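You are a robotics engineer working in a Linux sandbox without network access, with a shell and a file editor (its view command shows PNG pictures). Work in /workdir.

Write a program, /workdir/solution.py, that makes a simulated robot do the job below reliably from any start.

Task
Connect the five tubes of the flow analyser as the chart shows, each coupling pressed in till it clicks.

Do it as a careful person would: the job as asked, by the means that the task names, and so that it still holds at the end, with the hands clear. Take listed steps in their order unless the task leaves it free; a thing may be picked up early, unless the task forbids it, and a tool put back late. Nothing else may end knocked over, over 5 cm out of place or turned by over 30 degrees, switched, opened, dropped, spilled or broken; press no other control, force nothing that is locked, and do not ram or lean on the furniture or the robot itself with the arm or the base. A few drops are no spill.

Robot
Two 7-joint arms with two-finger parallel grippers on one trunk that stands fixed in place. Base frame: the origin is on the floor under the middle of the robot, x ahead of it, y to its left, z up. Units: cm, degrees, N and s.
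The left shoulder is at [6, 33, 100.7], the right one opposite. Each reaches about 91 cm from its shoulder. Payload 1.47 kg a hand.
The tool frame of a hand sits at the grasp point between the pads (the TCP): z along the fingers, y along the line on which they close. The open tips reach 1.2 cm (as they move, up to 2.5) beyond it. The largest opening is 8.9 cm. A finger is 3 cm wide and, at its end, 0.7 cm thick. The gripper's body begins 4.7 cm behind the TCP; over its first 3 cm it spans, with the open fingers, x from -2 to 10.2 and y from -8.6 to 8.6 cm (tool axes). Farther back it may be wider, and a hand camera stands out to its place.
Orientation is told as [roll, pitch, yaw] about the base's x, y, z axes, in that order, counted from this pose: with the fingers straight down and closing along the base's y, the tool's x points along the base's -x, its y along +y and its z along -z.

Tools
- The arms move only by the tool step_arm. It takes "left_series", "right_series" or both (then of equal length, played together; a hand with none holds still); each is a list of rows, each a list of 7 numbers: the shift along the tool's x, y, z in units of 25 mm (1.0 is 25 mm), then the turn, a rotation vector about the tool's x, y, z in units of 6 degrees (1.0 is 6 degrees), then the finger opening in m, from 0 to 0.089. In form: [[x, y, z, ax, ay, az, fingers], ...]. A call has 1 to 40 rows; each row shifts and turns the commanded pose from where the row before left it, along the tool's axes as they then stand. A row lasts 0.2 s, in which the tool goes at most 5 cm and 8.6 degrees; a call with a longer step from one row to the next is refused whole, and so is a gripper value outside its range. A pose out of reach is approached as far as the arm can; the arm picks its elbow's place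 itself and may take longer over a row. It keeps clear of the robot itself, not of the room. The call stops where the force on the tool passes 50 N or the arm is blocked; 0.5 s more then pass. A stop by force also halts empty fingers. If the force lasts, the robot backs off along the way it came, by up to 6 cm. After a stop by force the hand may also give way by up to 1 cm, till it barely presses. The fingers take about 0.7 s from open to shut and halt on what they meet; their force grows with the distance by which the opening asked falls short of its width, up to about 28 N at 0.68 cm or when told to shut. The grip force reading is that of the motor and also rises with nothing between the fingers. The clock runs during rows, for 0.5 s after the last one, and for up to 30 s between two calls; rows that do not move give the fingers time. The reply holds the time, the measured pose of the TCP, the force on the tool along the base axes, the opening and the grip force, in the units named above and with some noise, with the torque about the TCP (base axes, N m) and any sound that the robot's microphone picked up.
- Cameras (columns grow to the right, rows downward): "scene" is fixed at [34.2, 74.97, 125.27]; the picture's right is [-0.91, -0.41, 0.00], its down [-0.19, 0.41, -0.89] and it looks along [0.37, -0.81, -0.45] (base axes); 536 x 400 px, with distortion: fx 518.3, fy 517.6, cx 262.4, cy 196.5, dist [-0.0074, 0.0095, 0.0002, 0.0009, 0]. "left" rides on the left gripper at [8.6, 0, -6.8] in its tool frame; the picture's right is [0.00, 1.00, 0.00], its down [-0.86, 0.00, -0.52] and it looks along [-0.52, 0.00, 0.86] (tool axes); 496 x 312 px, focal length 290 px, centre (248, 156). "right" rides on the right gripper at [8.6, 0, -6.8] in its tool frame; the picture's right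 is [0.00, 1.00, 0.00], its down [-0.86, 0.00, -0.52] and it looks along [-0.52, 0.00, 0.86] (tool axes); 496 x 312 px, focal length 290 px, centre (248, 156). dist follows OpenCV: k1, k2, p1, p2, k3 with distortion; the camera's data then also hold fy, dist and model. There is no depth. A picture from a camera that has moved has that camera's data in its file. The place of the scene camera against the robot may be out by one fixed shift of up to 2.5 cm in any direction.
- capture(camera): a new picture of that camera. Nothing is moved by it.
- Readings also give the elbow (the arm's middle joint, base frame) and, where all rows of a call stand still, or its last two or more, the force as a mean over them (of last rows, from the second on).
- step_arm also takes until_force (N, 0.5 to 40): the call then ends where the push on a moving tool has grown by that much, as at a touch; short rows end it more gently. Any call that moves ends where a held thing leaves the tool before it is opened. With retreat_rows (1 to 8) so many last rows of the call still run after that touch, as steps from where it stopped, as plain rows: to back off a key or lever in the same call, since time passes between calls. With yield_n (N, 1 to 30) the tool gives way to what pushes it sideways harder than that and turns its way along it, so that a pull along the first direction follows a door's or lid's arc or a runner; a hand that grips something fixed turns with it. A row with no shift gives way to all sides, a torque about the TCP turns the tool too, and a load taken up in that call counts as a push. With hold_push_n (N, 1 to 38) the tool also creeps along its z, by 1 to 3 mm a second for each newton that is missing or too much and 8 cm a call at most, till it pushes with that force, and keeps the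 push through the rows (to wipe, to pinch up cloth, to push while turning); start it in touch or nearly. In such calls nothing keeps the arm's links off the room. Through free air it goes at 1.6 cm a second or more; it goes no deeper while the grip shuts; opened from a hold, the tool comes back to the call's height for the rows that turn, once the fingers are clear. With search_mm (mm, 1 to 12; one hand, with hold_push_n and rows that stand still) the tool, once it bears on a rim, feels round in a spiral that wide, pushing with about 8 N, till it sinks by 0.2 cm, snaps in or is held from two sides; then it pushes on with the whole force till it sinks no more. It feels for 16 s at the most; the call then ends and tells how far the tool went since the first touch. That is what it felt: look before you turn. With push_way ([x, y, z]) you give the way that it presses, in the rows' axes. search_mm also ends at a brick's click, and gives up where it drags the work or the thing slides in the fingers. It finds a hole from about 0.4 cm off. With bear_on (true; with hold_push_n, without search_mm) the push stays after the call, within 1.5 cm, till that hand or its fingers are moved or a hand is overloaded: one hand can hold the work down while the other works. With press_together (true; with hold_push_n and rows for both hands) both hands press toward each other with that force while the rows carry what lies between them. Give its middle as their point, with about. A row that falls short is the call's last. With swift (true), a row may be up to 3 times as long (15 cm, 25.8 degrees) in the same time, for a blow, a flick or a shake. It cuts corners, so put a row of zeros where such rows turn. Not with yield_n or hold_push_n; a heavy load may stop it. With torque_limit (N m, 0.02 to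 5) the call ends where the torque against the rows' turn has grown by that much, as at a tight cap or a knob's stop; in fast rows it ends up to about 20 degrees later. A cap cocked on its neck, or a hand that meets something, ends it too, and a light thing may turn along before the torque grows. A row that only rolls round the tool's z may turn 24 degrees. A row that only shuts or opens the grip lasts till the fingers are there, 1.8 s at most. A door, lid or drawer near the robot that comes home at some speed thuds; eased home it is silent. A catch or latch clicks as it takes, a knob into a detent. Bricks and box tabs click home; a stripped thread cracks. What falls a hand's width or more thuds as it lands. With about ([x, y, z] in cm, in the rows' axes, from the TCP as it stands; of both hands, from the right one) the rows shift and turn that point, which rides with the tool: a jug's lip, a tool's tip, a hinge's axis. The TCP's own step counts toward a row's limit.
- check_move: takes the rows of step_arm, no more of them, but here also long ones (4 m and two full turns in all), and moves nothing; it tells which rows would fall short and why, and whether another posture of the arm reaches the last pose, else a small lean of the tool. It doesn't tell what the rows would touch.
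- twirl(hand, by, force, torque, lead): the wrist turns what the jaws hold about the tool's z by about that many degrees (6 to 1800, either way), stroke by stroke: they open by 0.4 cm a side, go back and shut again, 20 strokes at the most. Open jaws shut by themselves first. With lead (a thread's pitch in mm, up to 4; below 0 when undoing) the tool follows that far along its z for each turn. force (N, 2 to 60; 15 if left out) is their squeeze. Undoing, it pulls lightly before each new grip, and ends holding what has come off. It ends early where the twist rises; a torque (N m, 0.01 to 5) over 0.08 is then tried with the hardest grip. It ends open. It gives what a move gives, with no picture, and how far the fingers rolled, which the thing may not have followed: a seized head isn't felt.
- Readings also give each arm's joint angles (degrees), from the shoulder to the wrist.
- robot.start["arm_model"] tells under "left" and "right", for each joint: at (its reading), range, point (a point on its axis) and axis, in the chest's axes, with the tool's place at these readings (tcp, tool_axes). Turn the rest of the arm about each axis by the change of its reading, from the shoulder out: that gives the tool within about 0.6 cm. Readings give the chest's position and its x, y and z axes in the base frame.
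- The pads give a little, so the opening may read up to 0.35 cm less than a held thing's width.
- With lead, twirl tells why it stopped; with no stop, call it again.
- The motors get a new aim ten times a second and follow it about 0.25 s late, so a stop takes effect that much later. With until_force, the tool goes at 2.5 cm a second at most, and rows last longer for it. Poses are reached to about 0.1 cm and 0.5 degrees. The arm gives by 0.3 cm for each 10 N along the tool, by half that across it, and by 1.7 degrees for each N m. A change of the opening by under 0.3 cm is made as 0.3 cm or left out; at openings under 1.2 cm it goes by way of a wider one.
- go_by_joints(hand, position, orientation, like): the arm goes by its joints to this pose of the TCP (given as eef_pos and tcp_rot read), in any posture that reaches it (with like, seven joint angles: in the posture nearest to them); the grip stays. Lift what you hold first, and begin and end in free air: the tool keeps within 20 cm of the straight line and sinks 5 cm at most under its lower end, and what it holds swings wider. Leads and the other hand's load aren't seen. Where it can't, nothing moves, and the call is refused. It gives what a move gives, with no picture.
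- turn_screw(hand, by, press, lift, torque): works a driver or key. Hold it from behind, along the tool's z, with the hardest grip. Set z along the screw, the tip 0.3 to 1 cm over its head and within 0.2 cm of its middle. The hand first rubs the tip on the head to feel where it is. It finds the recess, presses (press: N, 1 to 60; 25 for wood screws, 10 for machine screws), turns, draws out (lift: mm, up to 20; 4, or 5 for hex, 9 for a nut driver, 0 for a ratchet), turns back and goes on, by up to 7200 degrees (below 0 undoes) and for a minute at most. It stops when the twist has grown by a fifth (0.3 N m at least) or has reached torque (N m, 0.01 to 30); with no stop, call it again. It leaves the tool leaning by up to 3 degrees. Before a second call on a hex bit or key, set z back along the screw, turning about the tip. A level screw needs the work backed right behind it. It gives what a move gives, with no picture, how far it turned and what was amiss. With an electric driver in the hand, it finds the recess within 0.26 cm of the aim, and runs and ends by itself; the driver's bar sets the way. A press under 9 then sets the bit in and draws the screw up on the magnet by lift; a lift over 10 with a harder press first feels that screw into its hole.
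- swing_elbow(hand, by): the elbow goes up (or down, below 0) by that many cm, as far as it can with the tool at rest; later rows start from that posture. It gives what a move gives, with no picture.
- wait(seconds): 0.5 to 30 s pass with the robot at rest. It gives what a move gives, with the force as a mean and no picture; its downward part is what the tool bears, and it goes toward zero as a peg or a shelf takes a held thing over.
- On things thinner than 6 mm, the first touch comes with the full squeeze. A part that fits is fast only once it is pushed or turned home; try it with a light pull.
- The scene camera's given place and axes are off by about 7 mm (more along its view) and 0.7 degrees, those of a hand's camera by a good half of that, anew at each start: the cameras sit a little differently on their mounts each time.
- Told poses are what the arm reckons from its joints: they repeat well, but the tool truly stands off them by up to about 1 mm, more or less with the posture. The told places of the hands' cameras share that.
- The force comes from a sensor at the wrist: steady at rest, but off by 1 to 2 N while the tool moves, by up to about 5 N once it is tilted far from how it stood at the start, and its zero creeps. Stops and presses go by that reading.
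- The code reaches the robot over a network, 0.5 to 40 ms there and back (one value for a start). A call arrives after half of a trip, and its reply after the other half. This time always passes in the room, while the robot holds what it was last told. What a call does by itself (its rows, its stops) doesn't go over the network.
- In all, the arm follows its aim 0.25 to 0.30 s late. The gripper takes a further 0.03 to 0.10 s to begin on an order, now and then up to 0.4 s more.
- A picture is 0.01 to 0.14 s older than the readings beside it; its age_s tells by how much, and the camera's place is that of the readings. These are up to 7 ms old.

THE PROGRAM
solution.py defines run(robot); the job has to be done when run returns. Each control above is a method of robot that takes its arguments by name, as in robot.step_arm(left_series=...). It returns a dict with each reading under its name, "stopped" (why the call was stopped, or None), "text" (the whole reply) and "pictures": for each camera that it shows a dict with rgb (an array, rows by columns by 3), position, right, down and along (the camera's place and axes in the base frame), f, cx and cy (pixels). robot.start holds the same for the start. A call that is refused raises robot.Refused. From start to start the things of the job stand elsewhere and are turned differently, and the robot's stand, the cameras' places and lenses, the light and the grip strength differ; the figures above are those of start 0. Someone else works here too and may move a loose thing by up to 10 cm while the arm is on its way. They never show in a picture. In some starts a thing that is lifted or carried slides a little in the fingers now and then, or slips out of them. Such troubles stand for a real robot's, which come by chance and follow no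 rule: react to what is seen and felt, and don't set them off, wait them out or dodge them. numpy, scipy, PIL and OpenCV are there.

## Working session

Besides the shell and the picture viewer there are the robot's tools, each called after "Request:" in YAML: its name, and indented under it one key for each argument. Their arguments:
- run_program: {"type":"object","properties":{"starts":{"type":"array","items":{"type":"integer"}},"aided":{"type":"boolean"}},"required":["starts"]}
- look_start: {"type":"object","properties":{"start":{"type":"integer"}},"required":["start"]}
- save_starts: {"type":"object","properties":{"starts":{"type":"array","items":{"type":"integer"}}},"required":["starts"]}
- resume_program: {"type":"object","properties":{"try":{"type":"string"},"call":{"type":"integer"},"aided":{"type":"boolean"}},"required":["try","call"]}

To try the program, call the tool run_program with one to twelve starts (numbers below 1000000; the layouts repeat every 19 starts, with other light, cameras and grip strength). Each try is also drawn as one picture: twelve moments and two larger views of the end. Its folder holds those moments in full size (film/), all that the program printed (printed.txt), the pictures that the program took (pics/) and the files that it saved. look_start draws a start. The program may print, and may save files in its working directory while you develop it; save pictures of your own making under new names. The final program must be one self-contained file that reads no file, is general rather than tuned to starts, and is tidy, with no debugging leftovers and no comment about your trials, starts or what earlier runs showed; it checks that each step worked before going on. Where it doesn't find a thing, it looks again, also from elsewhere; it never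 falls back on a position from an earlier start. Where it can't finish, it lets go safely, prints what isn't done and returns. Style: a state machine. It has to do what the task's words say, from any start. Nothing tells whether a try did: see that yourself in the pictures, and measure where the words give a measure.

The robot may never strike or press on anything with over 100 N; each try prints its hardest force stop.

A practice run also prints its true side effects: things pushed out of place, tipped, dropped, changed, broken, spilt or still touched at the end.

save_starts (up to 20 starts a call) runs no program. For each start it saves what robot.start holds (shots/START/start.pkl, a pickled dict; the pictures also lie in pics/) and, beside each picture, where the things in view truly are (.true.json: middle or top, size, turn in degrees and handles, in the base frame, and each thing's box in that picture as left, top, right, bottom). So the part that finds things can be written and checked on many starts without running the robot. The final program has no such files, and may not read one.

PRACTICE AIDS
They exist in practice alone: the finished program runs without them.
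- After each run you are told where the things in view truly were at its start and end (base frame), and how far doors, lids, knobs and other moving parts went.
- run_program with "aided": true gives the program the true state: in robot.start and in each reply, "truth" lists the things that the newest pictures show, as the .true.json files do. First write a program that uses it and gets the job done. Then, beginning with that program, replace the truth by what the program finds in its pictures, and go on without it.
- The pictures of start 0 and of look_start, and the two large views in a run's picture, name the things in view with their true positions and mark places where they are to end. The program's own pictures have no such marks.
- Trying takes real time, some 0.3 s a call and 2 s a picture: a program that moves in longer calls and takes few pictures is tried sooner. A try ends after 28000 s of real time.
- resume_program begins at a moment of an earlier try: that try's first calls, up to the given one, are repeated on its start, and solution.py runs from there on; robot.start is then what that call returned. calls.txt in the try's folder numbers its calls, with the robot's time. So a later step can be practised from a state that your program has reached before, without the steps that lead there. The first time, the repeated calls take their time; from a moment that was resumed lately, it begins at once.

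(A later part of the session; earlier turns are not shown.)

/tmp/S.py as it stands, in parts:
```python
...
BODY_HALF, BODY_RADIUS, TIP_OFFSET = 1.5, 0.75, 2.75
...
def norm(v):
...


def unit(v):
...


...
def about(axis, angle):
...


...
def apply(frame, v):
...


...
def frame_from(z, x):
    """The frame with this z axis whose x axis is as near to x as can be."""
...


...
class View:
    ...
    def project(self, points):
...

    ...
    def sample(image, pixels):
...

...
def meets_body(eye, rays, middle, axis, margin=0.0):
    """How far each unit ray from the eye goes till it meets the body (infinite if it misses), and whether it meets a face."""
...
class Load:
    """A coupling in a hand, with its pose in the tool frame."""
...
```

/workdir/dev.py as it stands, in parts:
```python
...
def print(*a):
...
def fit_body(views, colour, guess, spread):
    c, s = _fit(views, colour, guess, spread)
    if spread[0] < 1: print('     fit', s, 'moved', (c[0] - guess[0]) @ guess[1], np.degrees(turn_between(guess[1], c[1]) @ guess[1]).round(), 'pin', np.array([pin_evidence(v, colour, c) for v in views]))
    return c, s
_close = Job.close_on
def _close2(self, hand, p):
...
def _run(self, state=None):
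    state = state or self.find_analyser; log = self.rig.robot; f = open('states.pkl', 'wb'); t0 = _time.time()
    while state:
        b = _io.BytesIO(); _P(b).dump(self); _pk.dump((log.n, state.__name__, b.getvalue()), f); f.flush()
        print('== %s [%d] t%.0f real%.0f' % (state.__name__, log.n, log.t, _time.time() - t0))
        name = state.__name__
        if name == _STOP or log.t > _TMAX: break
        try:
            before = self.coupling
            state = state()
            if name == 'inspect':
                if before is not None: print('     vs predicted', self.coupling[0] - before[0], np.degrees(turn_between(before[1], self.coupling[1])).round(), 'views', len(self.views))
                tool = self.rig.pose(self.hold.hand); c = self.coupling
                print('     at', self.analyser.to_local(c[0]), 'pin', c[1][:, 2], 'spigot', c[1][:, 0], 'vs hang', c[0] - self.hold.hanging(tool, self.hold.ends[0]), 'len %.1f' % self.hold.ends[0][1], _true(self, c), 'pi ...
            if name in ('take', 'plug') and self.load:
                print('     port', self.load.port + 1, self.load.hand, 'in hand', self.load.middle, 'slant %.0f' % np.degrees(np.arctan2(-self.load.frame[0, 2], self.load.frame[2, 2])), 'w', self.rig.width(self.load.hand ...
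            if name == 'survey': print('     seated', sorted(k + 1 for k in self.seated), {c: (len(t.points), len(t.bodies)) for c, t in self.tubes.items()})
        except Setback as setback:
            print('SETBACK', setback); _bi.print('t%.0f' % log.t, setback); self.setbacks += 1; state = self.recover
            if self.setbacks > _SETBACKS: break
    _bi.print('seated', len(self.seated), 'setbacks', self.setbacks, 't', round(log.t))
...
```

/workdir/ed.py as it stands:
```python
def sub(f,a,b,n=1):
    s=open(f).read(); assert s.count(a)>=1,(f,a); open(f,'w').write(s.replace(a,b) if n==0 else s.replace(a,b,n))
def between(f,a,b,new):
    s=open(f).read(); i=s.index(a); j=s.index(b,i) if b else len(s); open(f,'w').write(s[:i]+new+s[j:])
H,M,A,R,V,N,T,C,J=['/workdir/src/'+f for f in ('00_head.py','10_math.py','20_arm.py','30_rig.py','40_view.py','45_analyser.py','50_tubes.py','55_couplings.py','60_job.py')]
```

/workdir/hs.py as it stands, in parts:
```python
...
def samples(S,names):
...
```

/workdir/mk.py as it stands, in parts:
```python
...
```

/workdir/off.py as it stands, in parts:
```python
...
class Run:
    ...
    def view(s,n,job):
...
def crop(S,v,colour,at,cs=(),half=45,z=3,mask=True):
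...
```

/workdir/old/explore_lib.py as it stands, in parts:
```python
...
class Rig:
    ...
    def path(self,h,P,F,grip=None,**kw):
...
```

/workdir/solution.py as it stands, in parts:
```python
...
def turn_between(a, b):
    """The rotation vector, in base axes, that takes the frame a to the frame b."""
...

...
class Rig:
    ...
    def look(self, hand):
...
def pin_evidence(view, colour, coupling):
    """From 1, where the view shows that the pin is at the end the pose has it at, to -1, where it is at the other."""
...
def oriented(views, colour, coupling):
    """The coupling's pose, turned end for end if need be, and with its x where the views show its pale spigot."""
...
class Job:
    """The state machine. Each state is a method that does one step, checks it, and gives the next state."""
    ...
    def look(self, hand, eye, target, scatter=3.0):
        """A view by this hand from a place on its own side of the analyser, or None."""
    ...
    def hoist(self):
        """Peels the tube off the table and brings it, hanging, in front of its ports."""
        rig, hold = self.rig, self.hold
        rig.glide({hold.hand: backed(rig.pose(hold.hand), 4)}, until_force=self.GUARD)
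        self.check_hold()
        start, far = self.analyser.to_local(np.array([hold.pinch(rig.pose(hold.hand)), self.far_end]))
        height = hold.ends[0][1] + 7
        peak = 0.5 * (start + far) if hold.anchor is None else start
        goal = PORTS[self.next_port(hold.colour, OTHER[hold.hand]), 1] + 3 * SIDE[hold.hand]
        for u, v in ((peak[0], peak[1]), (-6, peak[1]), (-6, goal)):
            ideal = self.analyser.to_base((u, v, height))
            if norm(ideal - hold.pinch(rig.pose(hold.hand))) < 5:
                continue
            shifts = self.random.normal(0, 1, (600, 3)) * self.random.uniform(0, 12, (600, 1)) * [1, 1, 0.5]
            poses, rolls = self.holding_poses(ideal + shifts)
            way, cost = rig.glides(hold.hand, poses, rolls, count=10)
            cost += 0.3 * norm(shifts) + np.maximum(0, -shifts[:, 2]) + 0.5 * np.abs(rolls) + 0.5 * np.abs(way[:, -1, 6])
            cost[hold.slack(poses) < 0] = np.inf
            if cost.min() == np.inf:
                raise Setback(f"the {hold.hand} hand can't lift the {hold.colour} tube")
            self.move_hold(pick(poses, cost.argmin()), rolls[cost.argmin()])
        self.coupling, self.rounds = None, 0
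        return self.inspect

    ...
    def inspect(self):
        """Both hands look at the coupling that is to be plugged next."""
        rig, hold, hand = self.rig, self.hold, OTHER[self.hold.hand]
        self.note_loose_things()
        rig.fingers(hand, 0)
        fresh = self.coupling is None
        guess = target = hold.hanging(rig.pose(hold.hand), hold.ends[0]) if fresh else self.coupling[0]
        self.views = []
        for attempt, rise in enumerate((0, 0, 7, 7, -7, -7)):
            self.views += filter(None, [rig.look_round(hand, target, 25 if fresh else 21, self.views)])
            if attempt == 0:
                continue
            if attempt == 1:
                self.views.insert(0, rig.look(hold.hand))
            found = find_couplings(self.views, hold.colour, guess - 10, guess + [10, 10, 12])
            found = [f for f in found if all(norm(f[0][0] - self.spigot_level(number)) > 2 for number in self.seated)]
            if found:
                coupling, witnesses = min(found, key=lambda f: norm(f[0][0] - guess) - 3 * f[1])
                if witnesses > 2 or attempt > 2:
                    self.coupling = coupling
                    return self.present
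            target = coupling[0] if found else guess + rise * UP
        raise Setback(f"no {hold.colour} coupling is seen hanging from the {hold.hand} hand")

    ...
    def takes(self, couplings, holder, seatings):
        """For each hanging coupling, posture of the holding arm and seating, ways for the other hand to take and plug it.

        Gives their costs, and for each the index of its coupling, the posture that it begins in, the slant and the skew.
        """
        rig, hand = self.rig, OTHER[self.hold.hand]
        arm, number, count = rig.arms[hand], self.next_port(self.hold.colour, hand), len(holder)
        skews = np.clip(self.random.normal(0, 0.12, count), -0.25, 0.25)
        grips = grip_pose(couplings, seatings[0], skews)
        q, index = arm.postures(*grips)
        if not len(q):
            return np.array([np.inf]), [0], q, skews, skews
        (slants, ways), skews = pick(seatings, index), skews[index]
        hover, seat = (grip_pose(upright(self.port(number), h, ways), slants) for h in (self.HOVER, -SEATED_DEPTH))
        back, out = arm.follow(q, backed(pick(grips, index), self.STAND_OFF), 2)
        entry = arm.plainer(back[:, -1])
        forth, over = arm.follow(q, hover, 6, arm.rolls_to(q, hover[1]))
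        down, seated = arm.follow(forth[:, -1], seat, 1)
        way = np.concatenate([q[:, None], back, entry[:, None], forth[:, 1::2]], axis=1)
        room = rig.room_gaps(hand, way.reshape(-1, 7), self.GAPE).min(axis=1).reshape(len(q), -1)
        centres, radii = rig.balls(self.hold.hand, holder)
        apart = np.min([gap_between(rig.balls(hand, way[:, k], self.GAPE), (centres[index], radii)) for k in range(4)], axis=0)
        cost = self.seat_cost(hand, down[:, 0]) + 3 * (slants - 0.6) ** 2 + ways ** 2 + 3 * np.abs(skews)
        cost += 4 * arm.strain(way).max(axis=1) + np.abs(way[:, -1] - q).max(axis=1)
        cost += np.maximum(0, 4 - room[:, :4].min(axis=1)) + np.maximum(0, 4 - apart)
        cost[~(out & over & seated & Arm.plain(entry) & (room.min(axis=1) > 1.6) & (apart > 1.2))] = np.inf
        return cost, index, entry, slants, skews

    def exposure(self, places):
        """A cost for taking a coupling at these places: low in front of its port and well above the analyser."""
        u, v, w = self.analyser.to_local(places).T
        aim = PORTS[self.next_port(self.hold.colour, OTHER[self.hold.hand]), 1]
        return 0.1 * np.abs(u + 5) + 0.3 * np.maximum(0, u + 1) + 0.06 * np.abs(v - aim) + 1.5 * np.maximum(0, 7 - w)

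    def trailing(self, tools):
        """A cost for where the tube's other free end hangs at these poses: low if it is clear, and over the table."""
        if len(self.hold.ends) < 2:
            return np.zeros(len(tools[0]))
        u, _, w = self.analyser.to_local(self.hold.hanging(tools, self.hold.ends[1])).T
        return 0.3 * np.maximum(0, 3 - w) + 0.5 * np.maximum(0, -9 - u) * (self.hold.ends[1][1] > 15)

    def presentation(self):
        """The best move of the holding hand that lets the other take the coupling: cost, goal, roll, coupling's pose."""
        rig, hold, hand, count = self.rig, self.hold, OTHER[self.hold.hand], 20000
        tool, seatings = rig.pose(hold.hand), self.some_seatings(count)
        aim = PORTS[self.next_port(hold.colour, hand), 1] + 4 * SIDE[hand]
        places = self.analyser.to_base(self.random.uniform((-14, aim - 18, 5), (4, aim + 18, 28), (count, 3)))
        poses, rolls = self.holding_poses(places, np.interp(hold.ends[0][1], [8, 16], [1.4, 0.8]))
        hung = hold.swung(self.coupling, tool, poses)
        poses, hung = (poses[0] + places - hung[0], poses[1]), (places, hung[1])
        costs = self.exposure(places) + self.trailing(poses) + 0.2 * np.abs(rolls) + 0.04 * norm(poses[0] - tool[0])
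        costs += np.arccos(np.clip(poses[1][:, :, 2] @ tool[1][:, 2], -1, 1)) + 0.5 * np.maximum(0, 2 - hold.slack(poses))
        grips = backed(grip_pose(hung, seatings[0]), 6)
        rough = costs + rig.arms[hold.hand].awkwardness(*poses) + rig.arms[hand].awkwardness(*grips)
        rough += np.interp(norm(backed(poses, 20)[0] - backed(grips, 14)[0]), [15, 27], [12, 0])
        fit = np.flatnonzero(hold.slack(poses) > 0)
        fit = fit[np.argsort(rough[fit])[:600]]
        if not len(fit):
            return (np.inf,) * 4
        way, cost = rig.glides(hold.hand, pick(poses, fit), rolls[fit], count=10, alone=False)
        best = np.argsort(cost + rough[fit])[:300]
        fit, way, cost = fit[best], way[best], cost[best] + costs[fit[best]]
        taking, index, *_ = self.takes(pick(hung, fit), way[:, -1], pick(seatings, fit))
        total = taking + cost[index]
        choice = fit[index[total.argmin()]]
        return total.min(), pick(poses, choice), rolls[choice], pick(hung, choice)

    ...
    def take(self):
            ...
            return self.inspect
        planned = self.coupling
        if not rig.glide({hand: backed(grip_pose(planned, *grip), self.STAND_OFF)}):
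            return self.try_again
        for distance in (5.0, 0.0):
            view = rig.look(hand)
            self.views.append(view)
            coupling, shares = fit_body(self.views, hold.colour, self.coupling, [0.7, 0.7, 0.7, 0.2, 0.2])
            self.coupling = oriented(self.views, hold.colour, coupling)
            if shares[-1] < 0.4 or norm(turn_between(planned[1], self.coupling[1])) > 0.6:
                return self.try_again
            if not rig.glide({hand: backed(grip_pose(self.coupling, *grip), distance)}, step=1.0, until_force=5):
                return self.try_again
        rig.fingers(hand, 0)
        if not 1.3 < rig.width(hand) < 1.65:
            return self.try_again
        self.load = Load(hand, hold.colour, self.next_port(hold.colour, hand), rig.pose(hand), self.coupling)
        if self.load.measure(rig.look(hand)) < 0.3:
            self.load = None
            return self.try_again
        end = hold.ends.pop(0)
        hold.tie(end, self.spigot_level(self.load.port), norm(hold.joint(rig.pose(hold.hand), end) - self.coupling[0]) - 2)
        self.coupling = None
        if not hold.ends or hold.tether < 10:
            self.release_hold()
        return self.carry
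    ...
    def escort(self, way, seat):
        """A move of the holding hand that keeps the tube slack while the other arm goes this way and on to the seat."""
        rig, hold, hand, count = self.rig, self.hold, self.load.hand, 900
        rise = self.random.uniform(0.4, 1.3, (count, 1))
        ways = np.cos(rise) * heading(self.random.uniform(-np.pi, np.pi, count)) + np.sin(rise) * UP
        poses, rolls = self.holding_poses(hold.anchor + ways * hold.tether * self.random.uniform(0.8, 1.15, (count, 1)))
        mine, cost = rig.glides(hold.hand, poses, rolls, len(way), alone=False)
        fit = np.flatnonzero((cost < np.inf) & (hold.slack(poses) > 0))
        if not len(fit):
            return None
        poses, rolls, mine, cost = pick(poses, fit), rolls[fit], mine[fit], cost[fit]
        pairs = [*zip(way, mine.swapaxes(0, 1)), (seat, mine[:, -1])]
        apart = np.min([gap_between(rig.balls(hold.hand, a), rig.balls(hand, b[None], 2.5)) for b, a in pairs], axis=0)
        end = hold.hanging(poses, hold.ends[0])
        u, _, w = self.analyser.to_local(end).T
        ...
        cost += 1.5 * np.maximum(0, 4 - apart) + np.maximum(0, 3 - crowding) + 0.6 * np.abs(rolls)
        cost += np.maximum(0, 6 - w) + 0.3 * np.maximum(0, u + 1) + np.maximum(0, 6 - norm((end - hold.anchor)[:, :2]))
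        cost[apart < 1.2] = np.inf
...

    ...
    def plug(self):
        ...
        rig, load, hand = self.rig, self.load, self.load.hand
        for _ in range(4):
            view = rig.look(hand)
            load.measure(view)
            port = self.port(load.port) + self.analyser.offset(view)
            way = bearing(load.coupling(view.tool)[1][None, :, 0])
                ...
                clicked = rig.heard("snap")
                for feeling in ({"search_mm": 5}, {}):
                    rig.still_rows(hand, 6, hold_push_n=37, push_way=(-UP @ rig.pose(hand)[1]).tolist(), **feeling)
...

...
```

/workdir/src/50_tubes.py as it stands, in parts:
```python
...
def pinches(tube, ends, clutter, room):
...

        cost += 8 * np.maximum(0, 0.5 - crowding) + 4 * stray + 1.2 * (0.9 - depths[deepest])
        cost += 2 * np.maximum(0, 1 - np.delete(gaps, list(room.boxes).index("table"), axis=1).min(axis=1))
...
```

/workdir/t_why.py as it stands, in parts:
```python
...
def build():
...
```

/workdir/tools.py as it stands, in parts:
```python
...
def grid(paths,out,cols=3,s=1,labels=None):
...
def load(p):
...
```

```bash
cd /workdir && python3 - <<'E'
from ed import *
between(C,'class Load:','class Hold:','''class Load:
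    """A coupling in a hand, with its pose in the tool frame."""

    def __init__(self, hand, colour, port, tool, coupling):
        self.hand, self.colour, self.port = hand, colour, port
        self.middle = (coupling[0] - tool[0]) @ tool[1] * [1, 0, 1]
        self.frame = frame_from(coupling[1][:, 2] @ tool[1] * [1, 0, 1], X)

    def coupling(self, tool):
        return tool[0] + tool[1] @ self.middle, tool[1] @ self.frame

    def tool(self, coupling):
        frame = coupling[1] @ self.frame.T
        return coupling[0] - apply(frame, self.middle), frame

    def measure(self, view, random):
        """Corrects the pose by what this hand's camera shows beside the spigot. Tells how far that moves the pin's tip."""
        eye, count = (view.eye - view.tool[0]) @ view.tool[1], 3000
        sights = (self.middle - eye) @ about(Y, np.linspace(-0.27, 0.27, 120))
        rays = unit(sights[:, None] + np.outer([-0.6, -0.48, -0.36, 0.36, 0.48, 0.6], Y)).reshape(-1, 3)
        tint = view.sample(view.tint(self.colour), view.project(view.eye + rays @ view.tool[1].T)[0])
        coloured = np.interp(tint / max(0.3, np.percentile(tint, 90)), [0.3, 0.6], [0, 1])
        slides = random.normal(0, 1, (count, 3)) * random.choice([0.1, 0.25, 0.6], (count, 1))
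        frames = about(Y, 0.4 * slides[:, 1]) @ self.frame
        middles = self.middle + slides * [1, 0, 1] + 0.8 * (frames[:, :, 2] - self.frame[:, 2])
        distance, face = meets_body(eye, rays, middles[:, None], frames[:, None, :, 2])
        score = (np.isfinite(distance) * (coloured - np.where(face, 0.25, 0.8) * (1 - coloured))).sum(axis=1)
        weights = np.exp((score - score.max()) / 4)
        before = self.middle + TIP_OFFSET * self.frame[:, 2]
        self.middle, self.frame = weights @ middles / weights.sum(), frame_from(weights @ frames[:, :, 2], X)
        return norm(self.middle + TIP_OFFSET * self.frame[:, 2] - before)


''')
E
cat > t_hand2.py <<'E'
from hs import *
import time
S=build(); rnd=np.random.default_rng(0); sl=lambda f:np.degrees(np.arctan2(-f[0,2],f[2,2])); ims=[]; lab=[]; E=[]
for nm,v,col,pr,t,st in samples(S,sys.argv[1:]):
    if t is None: continue
    row=[]
    for d in ((0,0,0),(0.5,0,0),(-0.5,0,0),(0,0,0.6),(0,0.17,0),(0,-0.17,0)):
        L=S.Load.__new__(S.Load); L.colour=col; L.frame=S.about(S.Y,d[1])@pr[1]; L.middle=pr[0]*[1,0,1]+np.array(d)*[1,0,1]+0.8*(L.frame[:,2]-pr[1][:,2])
        t0=time.time(); m=L.measure(v,rnd); dt=time.time()-t0
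        row.append(((L.middle+2.75*L.frame[:,2]-t[0]-2.75*t[1][:,2])@t[1][:,0],sl(L.frame)-sl(t[1])))
        if d==(0,0,0): m0=m; ims.append(crop(S,v,col,v.tool[0]+2.2*v.tool[1][:,2],[L.coupling(v.tool)],half=50,z=2,mask=False)); lab.append(nm)
    row=np.array(row); E.append(row)
    print(nm,'sl %.0f'%sl(t[1]),'prior %.2f'%((pr[0]+2.75*pr[1][:,2]-t[0]-2.75*t[1][:,2])@t[1][:,0]),'moved %.2f'%m0,row[:,0],row[:,1].round())
print(np.abs(E).mean(axis=0).T,dt); grid(ims[:27],'v/a.png',9,0.85,labels=lab)
E
python3 t_hand2.py 017_start0 017_start39 017_start41 016_start0 016_start39
```

```text
t0/70 sl 14 prior -0.02 moved 0.04 [-0.07  0.05 -0.18 -0.21  0.12 -0.27] [ 1.  4. -1.  0. -4.  6.]
t0/87 sl 13 prior -0.05 moved 0.07 [-0.12 -0.05 -0.2  -0.22 -0.01 -0.27] [ 2.  5. -0.  1. -1.  6.]
t0/104 sl 13 prior -0.02 moved 0.06 [-0.08 -0.   -0.17 -0.2   0.09 -0.25] [ 2.  5. -1.  1. -3.  6.]
t0/187 sl 2 prior -0.13 moved 0.18 [-0.3  -0.21 -0.45 -0.42  0.01 -0.54] [ 1.  4. -1. -2. -5.  7.]
t0/210 sl 3 prior -0.12 moved 0.10 [-0.2  -0.08 -0.33 -0.45  0.03 -0.45] [ 1.  4. -2.  1. -4.  7.]
t0/275 sl 32 prior 0.07 moved 0.27 [-0.19 -0.4  -0.26 -0.33 -0.27 -0.54] [ 3.  9.  2.  5.  5. 10.]
t0/305 sl 38 prior 0.10 moved 0.21 [-0.1  -0.15 -0.24 -0.24 -0.12 -0.47] [2. 4. 3. 4. 2. 8.]
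t0/307 sl 38 prior 0.04 moved 0.08 [-0.03 -0.02 -0.12 -0.08  0.11 -0.44] [ 2.  3.  3.  3. -1.  8.]
t0/331 sl 24 prior -0.67 moved 0.51 [-0.27 -0.23 -0.29 -0.36 -0.13 -0.55] [ 0.  3. -2.  1. -5.  7.]
t0/353 sl 20 prior 0.09 moved 0.13 [-0.03 -0.   -0.21 -0.23  0.08 -0.35] [ 1.  3. -1. -0. -2.  7.]
39/87 sl -1 prior -0.24 moved 0.26 [-0.49 -0.45 -0.68 -0.83 -0.44 -0.69] [ 8. 13.  6. 10.  6. 13.]
39/116 sl -1 prior -0.24 moved 0.31 [-0.54 -0.54 -0.76 -0.92 -0.55 -0.75] [ 9. 15.  8. 12.  8. 15.]
39/186 sl 43 prior -0.00 moved 0.05 [-0.    0.07 -0.03  0.03  0.39 -0.38] [ 0. -1. -0.  0. -6.  6.]
39/188 sl 43 prior 0.02 moved 0.06 [ 0.08  0.2   0.05  0.18  0.4  -0.18] [ 1.  0.  1.  0. -4.  5.]
39/264 sl 35 prior -0.06 moved 0.06 [-0.01 -0.08 -0.06 -0.13  0.2  -0.58] [ 3.  5.  2.  4. -2. 12.]
39/270 sl 36 prior -0.03 moved 0.04 [-0.05 -0.08 -0.11 -0.19  0.11 -0.55] [ 2.  4.  2.  4. -1. 10.]
41/141 sl 24 prior 0.14 moved 0.63 [0.76 0.71 0.84 0.54 0.96 0.67] [ -9.  -5. -12.  -7. -13.  -7.]
41/166 sl 22 prior -0.04 moved 0.66 [0.62 0.54 0.72 0.38 0.87 0.61] [ -6.  -2. -10.  -5. -12.  -5.]
41/295 sl 6 prior 0.18 moved 0.23 [ 0.25  0.53  0.06  0.16  0.54 -0.06] [-1. -0. -2. -2. -7.  6.]
t0/75 sl 13 prior -0.02 moved 0.06 [ 0.04  0.2   0.04  0.06  0.4  -0.13] [ 1.  2. -4. -4. -6.  4.]
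t0/77 sl 12 prior -0.16 moved 0.08 [-0.1   0.05 -0.22 -0.21  0.18 -0.36] [ 2.  5. -1.  1. -4.  8.]
t0/82 sl 12 prior -0.03 moved 0.05 [ 0.01  0.12 -0.11 -0.13  0.26 -0.25] [ 2.  4. -1.  1. -4.  7.]
t0/87 sl 13 prior -0.08 moved 0.04 [-0.06  0.03 -0.14 -0.15  0.18 -0.28] [ 1.  4. -1. -0. -4.  6.]
39/79 sl 38 prior 0.18 moved 0.10 [ 0.08 -0.08  0.03 -0.01  0.1  -0.4 ] [ 2.  6.  1.  2.  1. 10.]
39/81 sl 37 prior 0.06 moved 1.65 [0.09 0.3  0.26 0.27 0.75 0.21] [-16. -18. -23. -15. -33. -13.]
39/86 sl 38 prior 0.15 moved 0.16 [-0.   -0.12 -0.03 -0.16  0.02 -0.44] [ 1.  4. -0.  3.  0.  8.]
39/91 sl 39 prior 0.18 moved 0.19 [-0.01 -0.14 -0.03 -0.14  0.03 -0.41] [ 1.  4. -0.  3. -0.  8.]
[[0.17 0.2  0.25 0.27 0.27 0.41]
 [3.07 5.06 3.35 3.47 5.32 7.95]] 0.12481975555419922
```

View /workdir/v/a.png

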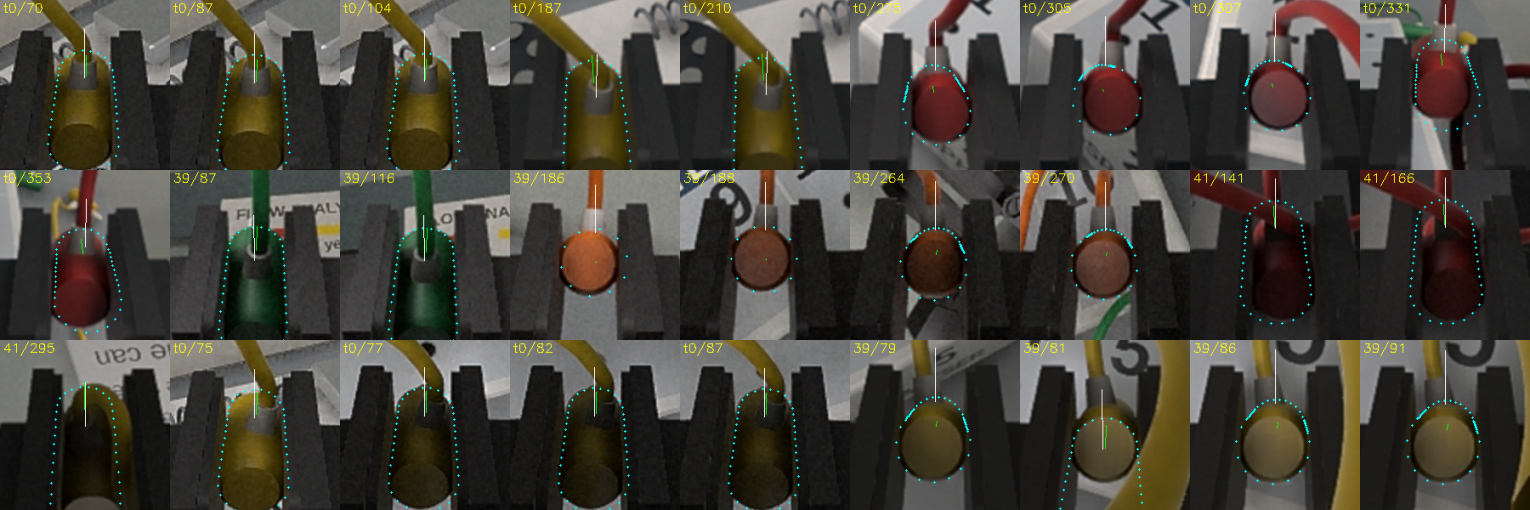

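```bash
cd /workdir && python3 - <<'E'
from ed import *
between(C,'    def measure(self, view, random)','class Hold:','''    def sighting(self, view):
        """The place of this hand's camera in the tool frame, its rays that pass beside the spigot, and their colour."""
        eye = (view.eye - view.tool[0]) @ view.tool[1]
        sights = (self.middle - eye) @ about(Y, np.linspace(-0.27, 0.27, 120))
        rays = unit(sights[:, None] + np.outer([-0.6, -0.48, -0.36, 0.36, 0.48, 0.6], Y)).reshape(-1, 3)
        tint = view.sample(view.tint(self.colour), view.project(view.eye + rays @ view.tool[1].T)[0])
        return eye, rays, np.interp(tint / max(0.3, np.percentile(tint, 90)), [0.25, 0.5], [0, 1])

    def has_slid(self, view):
        """Whether much of the place where this hand's camera should show the body is bare."""
        eye, rays, coloured = self.sighting(view)
        distance, face = meets_body(eye, rays, self.middle, self.frame[:, 2], -0.05)
        return np.mean(1 - coloured[np.isfinite(distance)]) > 0.2

    def measure(self, view, random):
        """Corrects the pose by a view of this hand's camera. Tells how far that moves the body."""
        (eye, rays, coloured), count = self.sighting(view), 3000
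        slides = random.normal(0, 1, (count, 3)) * random.choice([0.15, 0.3, 0.5], (count, 1))
        frames = about(Y, 0.25 * slides[:, 1]) @ self.frame
        middles = self.middle + slides * [1, 0, 1] + 0.8 * (frames[:, :, 2] - self.frame[:, 2])
        distance, face = meets_body(eye, rays, middles[:, None], frames[:, None, :, 2])
        score = (np.isfinite(distance) * (coloured - np.where(face, 0.5, 1.2) * (1 - coloured))).sum(axis=1)
        weights, before = np.exp((score - score.max()) / 5), self.middle
        self.middle, self.frame = weights @ middles / weights.sum(), frame_from(weights @ frames[:, :, 2], X)
        return norm(self.middle - before)


''')
E
python3 - <<'E'
import sys; sys.path.insert(0,'/workdir'); import os; os.chdir('/workdir')
from hs import *
S=build(); rnd=np.random.default_rng(0); sl=lambda f:np.degrees(np.arctan2(-f[0,2],f[2,2]))
for nm,v,col,pr,t,st in samples(S,'017_start0 017_start39 017_start41 016_start0 016_start39'.split()):
    row=[]
    for d in ((0,0,0),(0.5,0,0),(-0.5,0,0),(0,0,0.6),(0,0,-0.6),(0,0.2,0),(0,-0.2,0)):
        L=S.Load.__new__(S.Load); L.colour=col; L.frame=S.about(S.Y,d[1])@pr[1]; L.middle=pr[0]*[1,0,1]+np.array(d)*[1,0,1]+0.8*(L.frame[:,2]-pr[1][:,2])
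        eye,rays,c=L.sighting(v); dist,face=S.meets_body(eye,rays,L.middle,L.frame[:,2],-0.05); row.append(np.mean(1-c[np.isfinite(dist)]))
        if d==(0,0,0): m=L.measure(v,rnd); e=(L.middle+2.75*L.frame[:,2]-t[0]-2.75*t[1][:,2])@t[1][:,0]
    print(nm,'%.0f'%sl(t[1]),np.array(row),'%.2f %.2f'%(m,e))
E
```

```text
t0/70 14 [0.06 0.17 0.16 0.17 0.24 0.15 0.03] 0.05 -0.11
t0/87 13 [0.   0.14 0.12 0.14 0.21 0.12 0.  ] 0.04 -0.14
t0/104 13 [0.05 0.16 0.16 0.17 0.23 0.14 0.03] 0.04 -0.11
t0/187 2 [0.07 0.16 0.11 0.17 0.17 0.14 0.05] 0.16 -0.35
t0/210 3 [0.06 0.12 0.17 0.14 0.23 0.11 0.06] 0.12 -0.26
t0/275 32 [0.11 0.32 0.2  0.31 0.33 0.29 0.02] 0.11 -0.21
t0/305 38 [0.15 0.35 0.29 0.32 0.41 0.32 0.1 ] 0.07 -0.11
t0/307 38 [0.09 0.2  0.35 0.2  0.43 0.26 0.02] 0.06 -0.01
t0/331 24 [0.33 0.17 0.48 0.09 0.55 0.31 0.39] 0.54 -0.35
t0/353 20 [0.13 0.23 0.19 0.23 0.29 0.24 0.06] 0.09 -0.06
39/87 -1 [0.18 0.22 0.29 0.2  0.34 0.25 0.2 ] 0.16 -0.51
39/116 -1 [0.19 0.23 0.29 0.25 0.31 0.26 0.19] 0.17 -0.54
39/186 43 [0.05 0.3  0.25 0.29 0.33 0.14 0.14] 0.05 -0.00
39/188 43 [0.06 0.24 0.38 0.23 0.47 0.19 0.16] 0.09 0.10
39/264 35 [0.03 0.15 0.27 0.14 0.37 0.17 0.  ] 0.08 0.02
39/270 36 [0.04 0.18 0.3  0.18 0.38 0.21 0.  ] 0.06 -0.04
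41/141 24 [0.2  0.12 0.33 0.07 0.43 0.21 0.21] 0.38 0.58
41/166 22 [0.21 0.1  0.33 0.06 0.43 0.21 0.22] 0.39 0.37
41/295 6 [0.29 0.27 0.37 0.22 0.41 0.31 0.3 ] 0.28 0.15
t0/75 13 [0.08 0.16 0.17 0.16 0.24 0.13 0.06] 0.02 0.01
t0/77 12 [0.13 0.17 0.21 0.17 0.28 0.18 0.07] 0.08 -0.14
t0/82 12 [0.14 0.19 0.22 0.18 0.29 0.19 0.08] 0.08 -0.01
t0/87 13 [0.1  0.16 0.2  0.15 0.27 0.17 0.06] 0.07 -0.09
39/79 38 [0.01 0.22 0.22 0.25 0.34 0.22 0.  ] 0.02 0.08
39/81 37 [0.05 0.28 0.16 0.31 0.21 0.25 0.03] 0.22 -0.00
39/86 38 [0.02 0.25 0.2  0.28 0.31 0.23 0.  ] 0.05 0.02
39/91 39 [0.03 0.27 0.2  0.3  0.31 0.24 0.  ] 0.07 0.00
```

```bash
cd /workdir && python3 - <<'E'
from ed import *
between(C,'    def sighting(self, view)','class Hold:','''    def measure(self, view, random, least):
        """Tells how far the body has slid, by a view of this hand's camera; and corrects the pose if that is this much."""
        eye, count = (view.eye - view.tool[0]) @ view.tool[1], 3000
        sights = (self.middle - eye) @ about(Y, np.linspace(-0.27, 0.27, 120))
        rays = unit(sights[:, None] + np.outer([-0.6, -0.48, -0.36, 0.36, 0.48, 0.6], Y)).reshape(-1, 3)
        tint = view.sample(view.tint(self.colour), view.project(view.eye + rays @ view.tool[1].T)[0])
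        coloured = np.interp(tint / max(0.3, np.percentile(tint, 90)), [0.25, 0.5], [0, 1])
        slides = random.normal(0, 1, (count, 3)) * random.choice([0.15, 0.3, 0.5], (count, 1))
        frames = about(Y, 0.25 * slides[:, 1]) @ self.frame
        middles = self.middle + slides * [1, 0, 1] + 0.8 * (frames[:, :, 2] - self.frame[:, 2])
        distance, face = meets_body(eye, rays, middles[:, None], frames[:, None, :, 2])
        score = (np.isfinite(distance) * (coloured - np.where(face, 0.5, 1.2) * (1 - coloured))).sum(axis=1)
        weights = np.exp((score - score.max()) / 5)
        slide = weights @ middles / weights.sum() - self.middle
        if norm(slide) > least:
            self.middle, self.frame = self.middle + slide, frame_from(weights @ frames[:, :, 2], X)
        return norm(slide)


''')
sub(J,'''                coupling, witnesses = min(found, key=lambda f: norm(f[0][0] - guess) - 3 * f[1])
                if witnesses > 2 or attempt > 2:''','''                coupling, sureness, witnesses = min(found, key=lambda f: norm(f[0][0] - guess) - 3 * f[2])
                if attempt > 2 or sureness > 1 and witnesses > 2:''')
sub(J,"self.coupling = oriented(self.views, hold.colour, coupling)","self.coupling, _ = oriented(self.views, hold.colour, coupling)")
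sub(J,"if self.load.measure(rig.look(hand)) < 0.3:","if self.load.measure(rig.look(hand), self.random, np.inf) > 0.5:")
sub(J,'''        for _ in range(4):
            view = rig.look(hand)
            load.measure(view)
''','''        for attempt in range(4):
            view = rig.look(hand)
            load.measure(view, self.random, 0.1 if attempt else 0.3)
''')
sub(J,'({"search_mm": 5}, {})','({"search_mm": 6 + 2 * attempt}, {})')
sub(J,"3 * (slants - 0.6) ** 2","6 * (slants - 0.65) ** 2")
sub(J,"return 0.1 * np.abs(u + 5) + 0.3 * np.maximum(0, u + 1) + 0.06","return 0.1 * np.abs(u + 3) + 0.4 * np.maximum(0, np.abs(u + 3) - 4) + 0.06")
sub(J,"0.5 * np.maximum(0, -9 - u) * (self.hold.ends[1][1] > 15)","0.5 * np.maximum(0, -8 - u)")
sub(J,"self.random.uniform((-14, aim - 18, 5), (4, aim + 18, 28), (count, 3))","self.random.uniform((-11, aim - 18, 5), (6, aim + 18, 28), (count, 3))")
sub(J,"((peak[0], peak[1]), (-6, peak[1]), (-6, goal))","((peak[0], peak[1]), (-4, peak[1]), (-4, goal))")
sub(J,"cost += 0.3 * norm(shifts) + np.maximum(0, -shifts[:, 2]) + 0.5 * np.abs(rolls) + 0.5 * np.abs(way[:, -1, 6])","cost += 0.3 * norm(shifts) + np.maximum(0, -shifts[:, 2]) + 0.5 * np.abs(rolls) + 0.5 * np.abs(way[:, -1, 6])\n            cost += 0.5 * np.maximum(0, -7 - u - shifts[:, 0])")
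sub(J,"0.3 * np.maximum(0, u + 1) + np.maximum(0, 6 - norm","0.4 * np.maximum(0, np.abs(u + 3) - 4) + np.maximum(0, 6 - norm")
sub(T,"1.2 * (0.9 - depths[deepest])","np.interp(depths[deepest], [0.17, 0.28, 0.9], [2, 0.7, 0])")
s=open('dev.py').read()
s=s.replace("    if spread[0] < 1: print('     fit', s, 'moved', (c[0] - guess[0]) @ guess[1], np.degrees(turn_between(guess[1], c[1]) @ guess[1]).round(), 'pin', np.array([pin_evidence(v, colour, c) for v in views]))","    if 0.2 < spread[0] < 1: print('     fit', s, 'moved', (c[0] - guess[0]) @ guess[1], np.degrees(turn_between(guess[1], c[1]) @ guess[1]).round())")
s=s.replace(", 'pin', np.array([pin_evidence(v, self.hold.colour, c) for v in self.views]))",", 'views', len(self.views))")
s=s.replace("_close = Job.close_on","""_meas = Load.measure
def _meas2(self, view, random, least):
    r = _meas(self, view, random, least); print('     slid %.2f' % r); return r
Load.measure = _meas2
_ta = Job.try_again
_close = Job.close_on""")
open('dev.py','w').write(s)
E
grep -n "in_tool\|depths" src/50_tubes.py | head; python3 mk.py tmax=1300 setbacks=7 && python3 -m pyflakes solution.py 2>/dev/null | head; cat fake.py | head -70
```

```text
134:        self.in_tool = (point - pose[0]) @ pose[1]
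140:        return self.in_tool[2] > FINGER_TIP - 0.5
185:        depths = np.array([0.9, 0.7, 0.55, 0.4, 0.28, 0.17])
187:        pos = point - 1.1 * lowest[:, None] + (depths[:, None] - FINGER_TIP) * frames[:, None, :, 2]
201:        cost += 8 * np.maximum(0, 0.5 - crowding) + 4 * stray + np.interp(depths[deepest], [0.17, 0.28, 0.9], [2, 0.7, 0])
2003 lines
"""kinematic dry run of the planners: python3 fake.py layouts..."""
from off import *
import time,traceback
S=build(); np.set_printoptions(suppress=True,linewidth=200,precision=1)
class Fake:
    class Refused(Exception): pass
    def __init__(s,st):
        s.start=dict(st); s.st=dict(st); s.t=0; s.arms=S.Rig(s).arms; s.q={h:np.radians(st[h+'_joint angles']) for h in S.HANDS}; s.shut={h:0 for h in S.HANDS}; s.mingap=99
    def reply(s,**k):
        for h in S.HANDS:
            p,f,_,_=s.arms[h].forward(s.q[h][None]); s.st[h+'_eef_pos']=p[0].tolist(); s.st[h+'_tcp_rot']=S.angles_from_frame(f[0]).tolist(); s.st[h+'_joint angles']=np.degrees(s.q[h]).tolist()
        return {**s.st,'stopped':None,'text':'','heard':None,'t':s.t,**k}
    def go_by_joints(s,hand,like,**k):
        if like[5]<-20: print('   J6',round(like[5]))
        s.q[hand]=np.radians(like); s.t+=2.3; return s.reply()
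    def step_arm(s,**k):
        text=''; dt=0
        for h in S.HANDS:
            rows=k.get(h+'_series')
            if not rows: continue
            p,f,_,_=s.arms[h].forward(s.q[h][None]); d=0.5
            for r in rows:
                assert S.norm(np.array(r[:3]))<=2 and S.norm(np.array(r[3:6]))<=1.43,r
                p=p+f[0]@r[:3]*2.5; f=f@S.rotation(np.radians(6)*np.array(r[3:6])); d+=max(0.2,S.norm(np.array(r[:3])) if 'until_force' in k else 0)
                q,ok=s.arms[h].inverse(p,f,s.q[h][None],5); s.q[h]=q[0]
                if not ok[0]: text='out of reach'; print('   OUT OF REACH',h); break
            s.st[h+'_gripper_width']=max(r[6]*100,s.shut[h]) if r[6]==0 else r[6]*100; dt=max(dt,d)
        s.t+=dt
        return s.reply(text=text,heard='snap' if 'search_mm' in k else None)
class Dummy:
    def __init__(s,rig,h): s.tool=rig.pose(h); s.eye=s.tool[0]+s.tool[1]@S.CAMERA_AT
S.Rig.look=lambda s,h:Dummy(s,h)
S.Pinch.offset=lambda s,v:np.zeros(3); S.Load.measure=lambda s,v:1; S.Analyser.offset=lambda s,v:np.zeros(3)
S.fit_body=lambda v,c,g,s:(g,[1]); S.pin_evidence=lambda *a:1; S.oriented=lambda v,c,k:k
def trial(k,seed=0,verbose=1):
    st,V,A=calibrated(S,k); r=Fake(st); job=S.Job(r); rig=job.rig; job.analyser=A; rig.room.boxes.update(room_of(S,V,A).boxes); rnd=np.random.default_rng(seed)
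    job.chart=dict(red=(0,3),yellow=(1,4),blue=(2,5),green=(6,7),orange=(8,9)); W=[V[i] for i in (0,1,4,5,6,9,10,11)]
    T={c:S.Tube(W,c,rig.room,73.1,87) for c in S.COLOURS}; E=S.Tube(W[:2],'red',rig.room,99,99.1) if 0 else None
    def survey():
        if len(job.seated)==10: return job.finish
        n=[job.look(h,*p) for h in S.HANDS for p in job.SURVEY]
        if not job.seated and verbose: print('  eyes',[None if v is None else A.to_local(v.eye).round().astype(int).tolist() for v in n])
        job.tubes={c:t if job.open_ports(c) else S.Tube(W[:2],c,rig.room,102,102.5) for c,t in T.items()}; job.note_loose_things(); return job.pinch
    job.survey=survey
    rest={}
    def truth():
        h=job.hold; end=h.ends[0]; tool=rig.pose(h.hand); key=(id(h),end); keep.append(h)
        if key not in rest:
            side,L=end; d=S.unit(np.array([side,0,0])+rnd.normal(0,0.3,3))
            pin=S.about(d,np.array(rnd.choice([-1,1])*np.pi/2+rnd.normal(0,0.5 if L<9 else 3)))@S.UP
            f=S.frame_from(pin-(pin@d)*d,-d); f=S.rotation(rnd.normal(0,0.3,3))@f
            rest[key]=d,f,(L+1.35-h.stub(L))*rnd.uniform(0.8,1),rnd.uniform(4.8,7.5)
        d,f,reach,ell=rest[key]; d=tool[1]@d; l=S.unit(d-(reach/ell)**2*S.UP)
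        return h.joint(tool,end)+reach*l,S.tipping(d,l)@tool[1]@f
    keep=[]
    S.find_couplings=lambda *a:[(truth(),3)]
    costs=[]; _p=job.presentation
    def pres():
        r=_p(); costs.append(r[0]); return r
    job.presentation=pres
    state=survey; o=[]
    while state:
        name=state.__name__; t=time.time()
        for h in S.HANDS: r.shut[h]=0.3 if name=='pinch' or job.hold and job.hold.hand==h else 1.5
        try: state=state()
        except S.Setback as e:
            o.append('\n     SETBACK(%s) %s\n   '%(name,e)); job.setbacks+=1; c=(job.load or job.hold); state=job.recover
            if c is None: break
            for n in job.chart[c.colour]: job.note_seated(n,c.colour)
        if name=='pinch' and job.hold: o.append('\n   %s %s %.0f:'%(job.hold.colour,job.hold.hand,job.hold.ends[-1][1]))
```

```bash
cd /workdir && sed -i 's/S.Load.measure=lambda s,v:1/S.Load.measure=lambda s,*v:0/; s/S.oriented=lambda v,c,k:k/S.oriented=lambda v,c,k:(k,5)/; s/\[(truth(),3)\]/[(truth(),5,3)]/' fake.py && OMP_NUM_THREADS=1 timeout 500 python3 fake.py 3 | cut -c1-250
```

```text
  eyes [[2, 10, 39], [14, 20, 34], [8, 36, 34], [-7, 27, 35], [2, -10, 39], [14, -20, 34], [8, -36, 34], [-7, -27, 35]]
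All five tubes are connected.
3 
   red left 10: L20/124° P1(7) L20/123° P0() take[-3, -12, 24] s20 way17e L10/97° P1(6) L10/66° P0() take[-1, -7, 10] s32 way-6 
   yellow left 8: L22/84° P2(7) L22/86° P0() take[-6, 6, 17] s26 way57e L8/78° P1(9) L8/74° P0() take[3, -8, 22] s37 way6 
   blue left 5: L25/95° P1() take[0, 0, 14] s20 way-17e L5/87° P2(7) L5/48° P1() take[-6, -10, 8] s26 way23 
   orange right 5: L25/100° P1(9) L25/101° P2(6) L25/101° P0() take[-1, 9, 24] s20 way-29e L5/87° P2(12) L5/97° P1() take[-2, 1, 15] s43 way-17 
   green right 11: L19/78° P2(7) L19/74° P0() take[0, 2, 18] s20 way-46e L11/126° 
     SETBACK(present) the green coupling can't be brought where it can be taken
    P1(inf) 
   t 855
   real 59
```

Request:
run_program:
  starts: [0,39,42]
  aided: true

```text
start 0: the program ran to its end; ended at 1320 s after 708 calls; force stops 0; side effects: fa orange tube is still touched; picture: runs/018_start0/film.png
truly, at the start (base frame, cm): red tube middle [59.0, 18.4, 73.6]; red coupling middle [59.3, 9.4, 73.8], turned 20.0 degrees; red coupling middle [71.4, 24.2, 73.8], turned 54.0 degrees; yellow tube middle [73.7, 9.9, 77.7]; yellow coupling middle [62.2, 15.8, 73.9], turned 112.0 degrees; blue tube middle [68.4, 29.1, 74.4]; blue coupling middle [60.4, 27.8, 73.7], turned -86.0 degrees; blue coupling middle [75.6, 23.6, 74.0], turned -162.0 degrees; green tube middle [71.9, -30.4, 74.5]; green coupling middle [62.7, -25.6, 73.8], turned 70.0 degrees; green coupling middle [82.5, -22.6, 73.8], turned 75.0 degrees; orange tube middle [81.9, -37.6, 76.0]; orange coupling middle [78.1, -34.5, 73.7], turned -80.0 degrees; orange coupling middle [84.6, -33.5, 73.7], turned 105.0 degrees
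truly, at the end (base frame, cm): red tube middle [67.3, 8.2, 83.1]; red coupling middle [67.6, 6.4, 79.0], turned 71.0 degrees; red coupling middle [67.3, 18.2, 79.0], turned 11.0 degrees; yellow tube middle [74.1, 7.0, 80.8]; yellow coupling middle [67.6, 14.3, 79.0], turned 59.0 degrees; yellow coupling middle [67.6, 2.3, 79.0], turned 54.0 degrees; blue tube middle [68.4, 29.1, 74.4]; blue coupling middle [60.4, 27.8, 73.7], turned -86.0 degrees; blue coupling middle [75.6, 23.6, 74.0], turned -162.0 degrees; green tube middle [71.5, -28.9, 74.5]; green coupling middle [63.7, -22.3, 73.8], turned 63.0 degrees; orange tube middle [64.8, -14.5, 105.6]; orange coupling middle [63.6, -20.0, 101.2], turned 126.0 degrees; orange coupling middle [65.1, -17.4, 103.2], turned 165.0 degrees
t383 the left hand can't lift the yellow tube
t431 the yellow tube, or the arm that holds it, was held back
t1056 the orange coupling can't be brought where it can be taken
t1121 the orange tube, or the arm that holds it, was held back
t1246 the orange coupling can't be brought where it can be taken
seated 4 setbacks 5 t 1320

start 39: the program ran to its end; ended at 1310 s after 691 calls; force stops 0; side effects: fa red tube is still touched; picture: runs/018_start39/film.png
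truly, at the start (base frame, cm): red tube middle [69.8, 25.2, 75.1]; red coupling middle [56.0, 26.3, 73.8], turned 159.0 degrees; red coupling middle [80.7, 24.0, 73.8], turned 77.0 degrees; yellow tube middle [82.1, 28.5, 74.4]; yellow coupling middle [80.0, 18.8, 73.7], turned 82.0 degrees; yellow coupling middle [91.1, 29.9, 73.8], turned 76.0 degrees; blue tube middle [70.4, 27.7, 75.4]; blue coupling middle [64.0, 33.6, 73.7], turned 26.0 degrees; blue coupling middle [70.5, 33.3, 73.7], turned 18.0 degrees; green tube middle [70.1, -27.2, 75.0]; green coupling middle [80.1, -33.9, 73.8], turned -101.0 degrees; green coupling middle [57.9, -25.6, 73.8], turned 127.0 degrees; orange tube middle [69.9, -23.9, 74.5]; orange coupling middle [81.7, -14.9, 73.7], turned 171.0 degrees; orange coupling middle [55.5, -32.3, 73.8], turned -123.0 degrees
truly, at the end (base frame, cm): red tube middle [63.9, 12.5, 84.1]; red coupling middle [68.1, 14.7, 79.0], turned 180.0 degrees; red coupling middle [62.5, 6.7, 79.0], turned 144.0 degrees; yellow tube middle [48.1, 26.6, 74.7]; yellow coupling middle [50.1, 20.5, 73.8], turned -62.0 degrees; yellow coupling middle [57.4, 23.9, 73.8], turned -47.0 degrees; blue tube middle [64.1, 8.6, 82.9]; blue coupling middle [62.6, -1.4, 79.0], turned 108.0 degrees; blue coupling middle [62.5, 10.7, 79.0], turned 129.0 degrees; green tube middle [65.8, -10.0, 81.9]; green coupling middle [62.5, -9.6, 79.0], turned 65.0 degrees; green coupling middle [62.6, -5.4, 79.0], turned 106.0 degrees; orange tube middle [59.8, -18.3, 80.9]; orange coupling middle [62.2, -13.2, 79.1], turned -162.0 degrees; orange coupling middle [62.6, -17.7, 79.0], turned 62.0 degrees; tubing chart middle [98.1, -1.1, 86.3], turned -80.0 degrees
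t450 the left hand can't lift the orange tube
t501 the left hand can't lift the orange tube
t1025 the yellow coupling can't be brought where it can be taken
t1089 the yellow coupling can't be brought where it can be taken
t1152 the yellow tube, or the arm that holds it, was held back
seated 7 setbacks 5 t 1310

start 42: the program ran to its end; ended at 1035 s after 534 calls; force stops 0; side effects: none; picture: runs/018_start42/film.png
truly, at the start (base frame, cm): red tube middle [74.0, 19.2, 74.4]; red coupling middle [62.6, 18.0, 73.8], turned -46.0 degrees; red coupling middle [84.4, 17.2, 73.8], turned 170.0 degrees; yellow tube middle [79.1, 15.8, 75.3]; yellow coupling middle [69.7, 18.7, 73.8], turned -66.0 degrees; yellow coupling middle [86.1, 11.3, 73.8], turned 109.0 degrees; blue tube middle [69.4, 36.9, 74.4]; blue coupling middle [70.9, 29.4, 73.7], turned 95.0 degrees; blue coupling middle [75.0, 30.0, 73.7], turned -30.0 degrees; green tube middle [57.2, -25.6, 73.7]; green coupling middle [62.1, -20.8, 73.7], turned 88.0 degrees; green coupling middle [65.1, -31.8, 74.2], turned 32.0 degrees; orange tube middle [75.7, -37.5, 74.7]; orange coupling middle [83.3, -38.3, 73.7], turned -161.0 degrees
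truly, at the end (base frame, cm): red tube middle [69.1, 13.6, 76.6]; red coupling middle [62.0, 6.4, 74.0], turned -133.0 degrees; red coupling middle [77.4, 18.7, 74.4], turned 35.0 degrees; yellow tube middle [59.6, -4.3, 75.4]; yellow coupling middle [61.6, -4.3, 74.7], turned -124.0 degrees; yellow coupling middle [59.8, 3.9, 74.1], turned 33.0 degrees; blue tube middle [69.4, 36.9, 74.4]; blue coupling middle [70.9, 29.4, 73.7], turned 95.0 degrees; blue coupling middle [75.0, 30.0, 73.7], turned -30.0 degrees; green tube middle [70.5, -20.3, 78.8]; green coupling middle [67.4, -14.8, 79.0], turned 20.0 degrees; green coupling middle [67.5, -10.7, 79.0], turned 36.0 degrees; orange tube middle [75.7, -37.5, 74.7]
t344 the yellow coupling can't be brought where it can be taken
t437 the yellow coupling can't be brought where it can be taken
t501 the yellow tube, or the arm that holds it, was held back
t571 the yellow coupling can't be brought where it can be taken
t722 the yellow coupling can't be brought where it can be taken
t786 the yellow tube, or the arm that holds it, was held back
t979 the yellow coupling can't be brought where it can be taken
t1035 the left hand closed on nothing, or on more than the red tube
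seated 2 setbacks 8 t 1035
```

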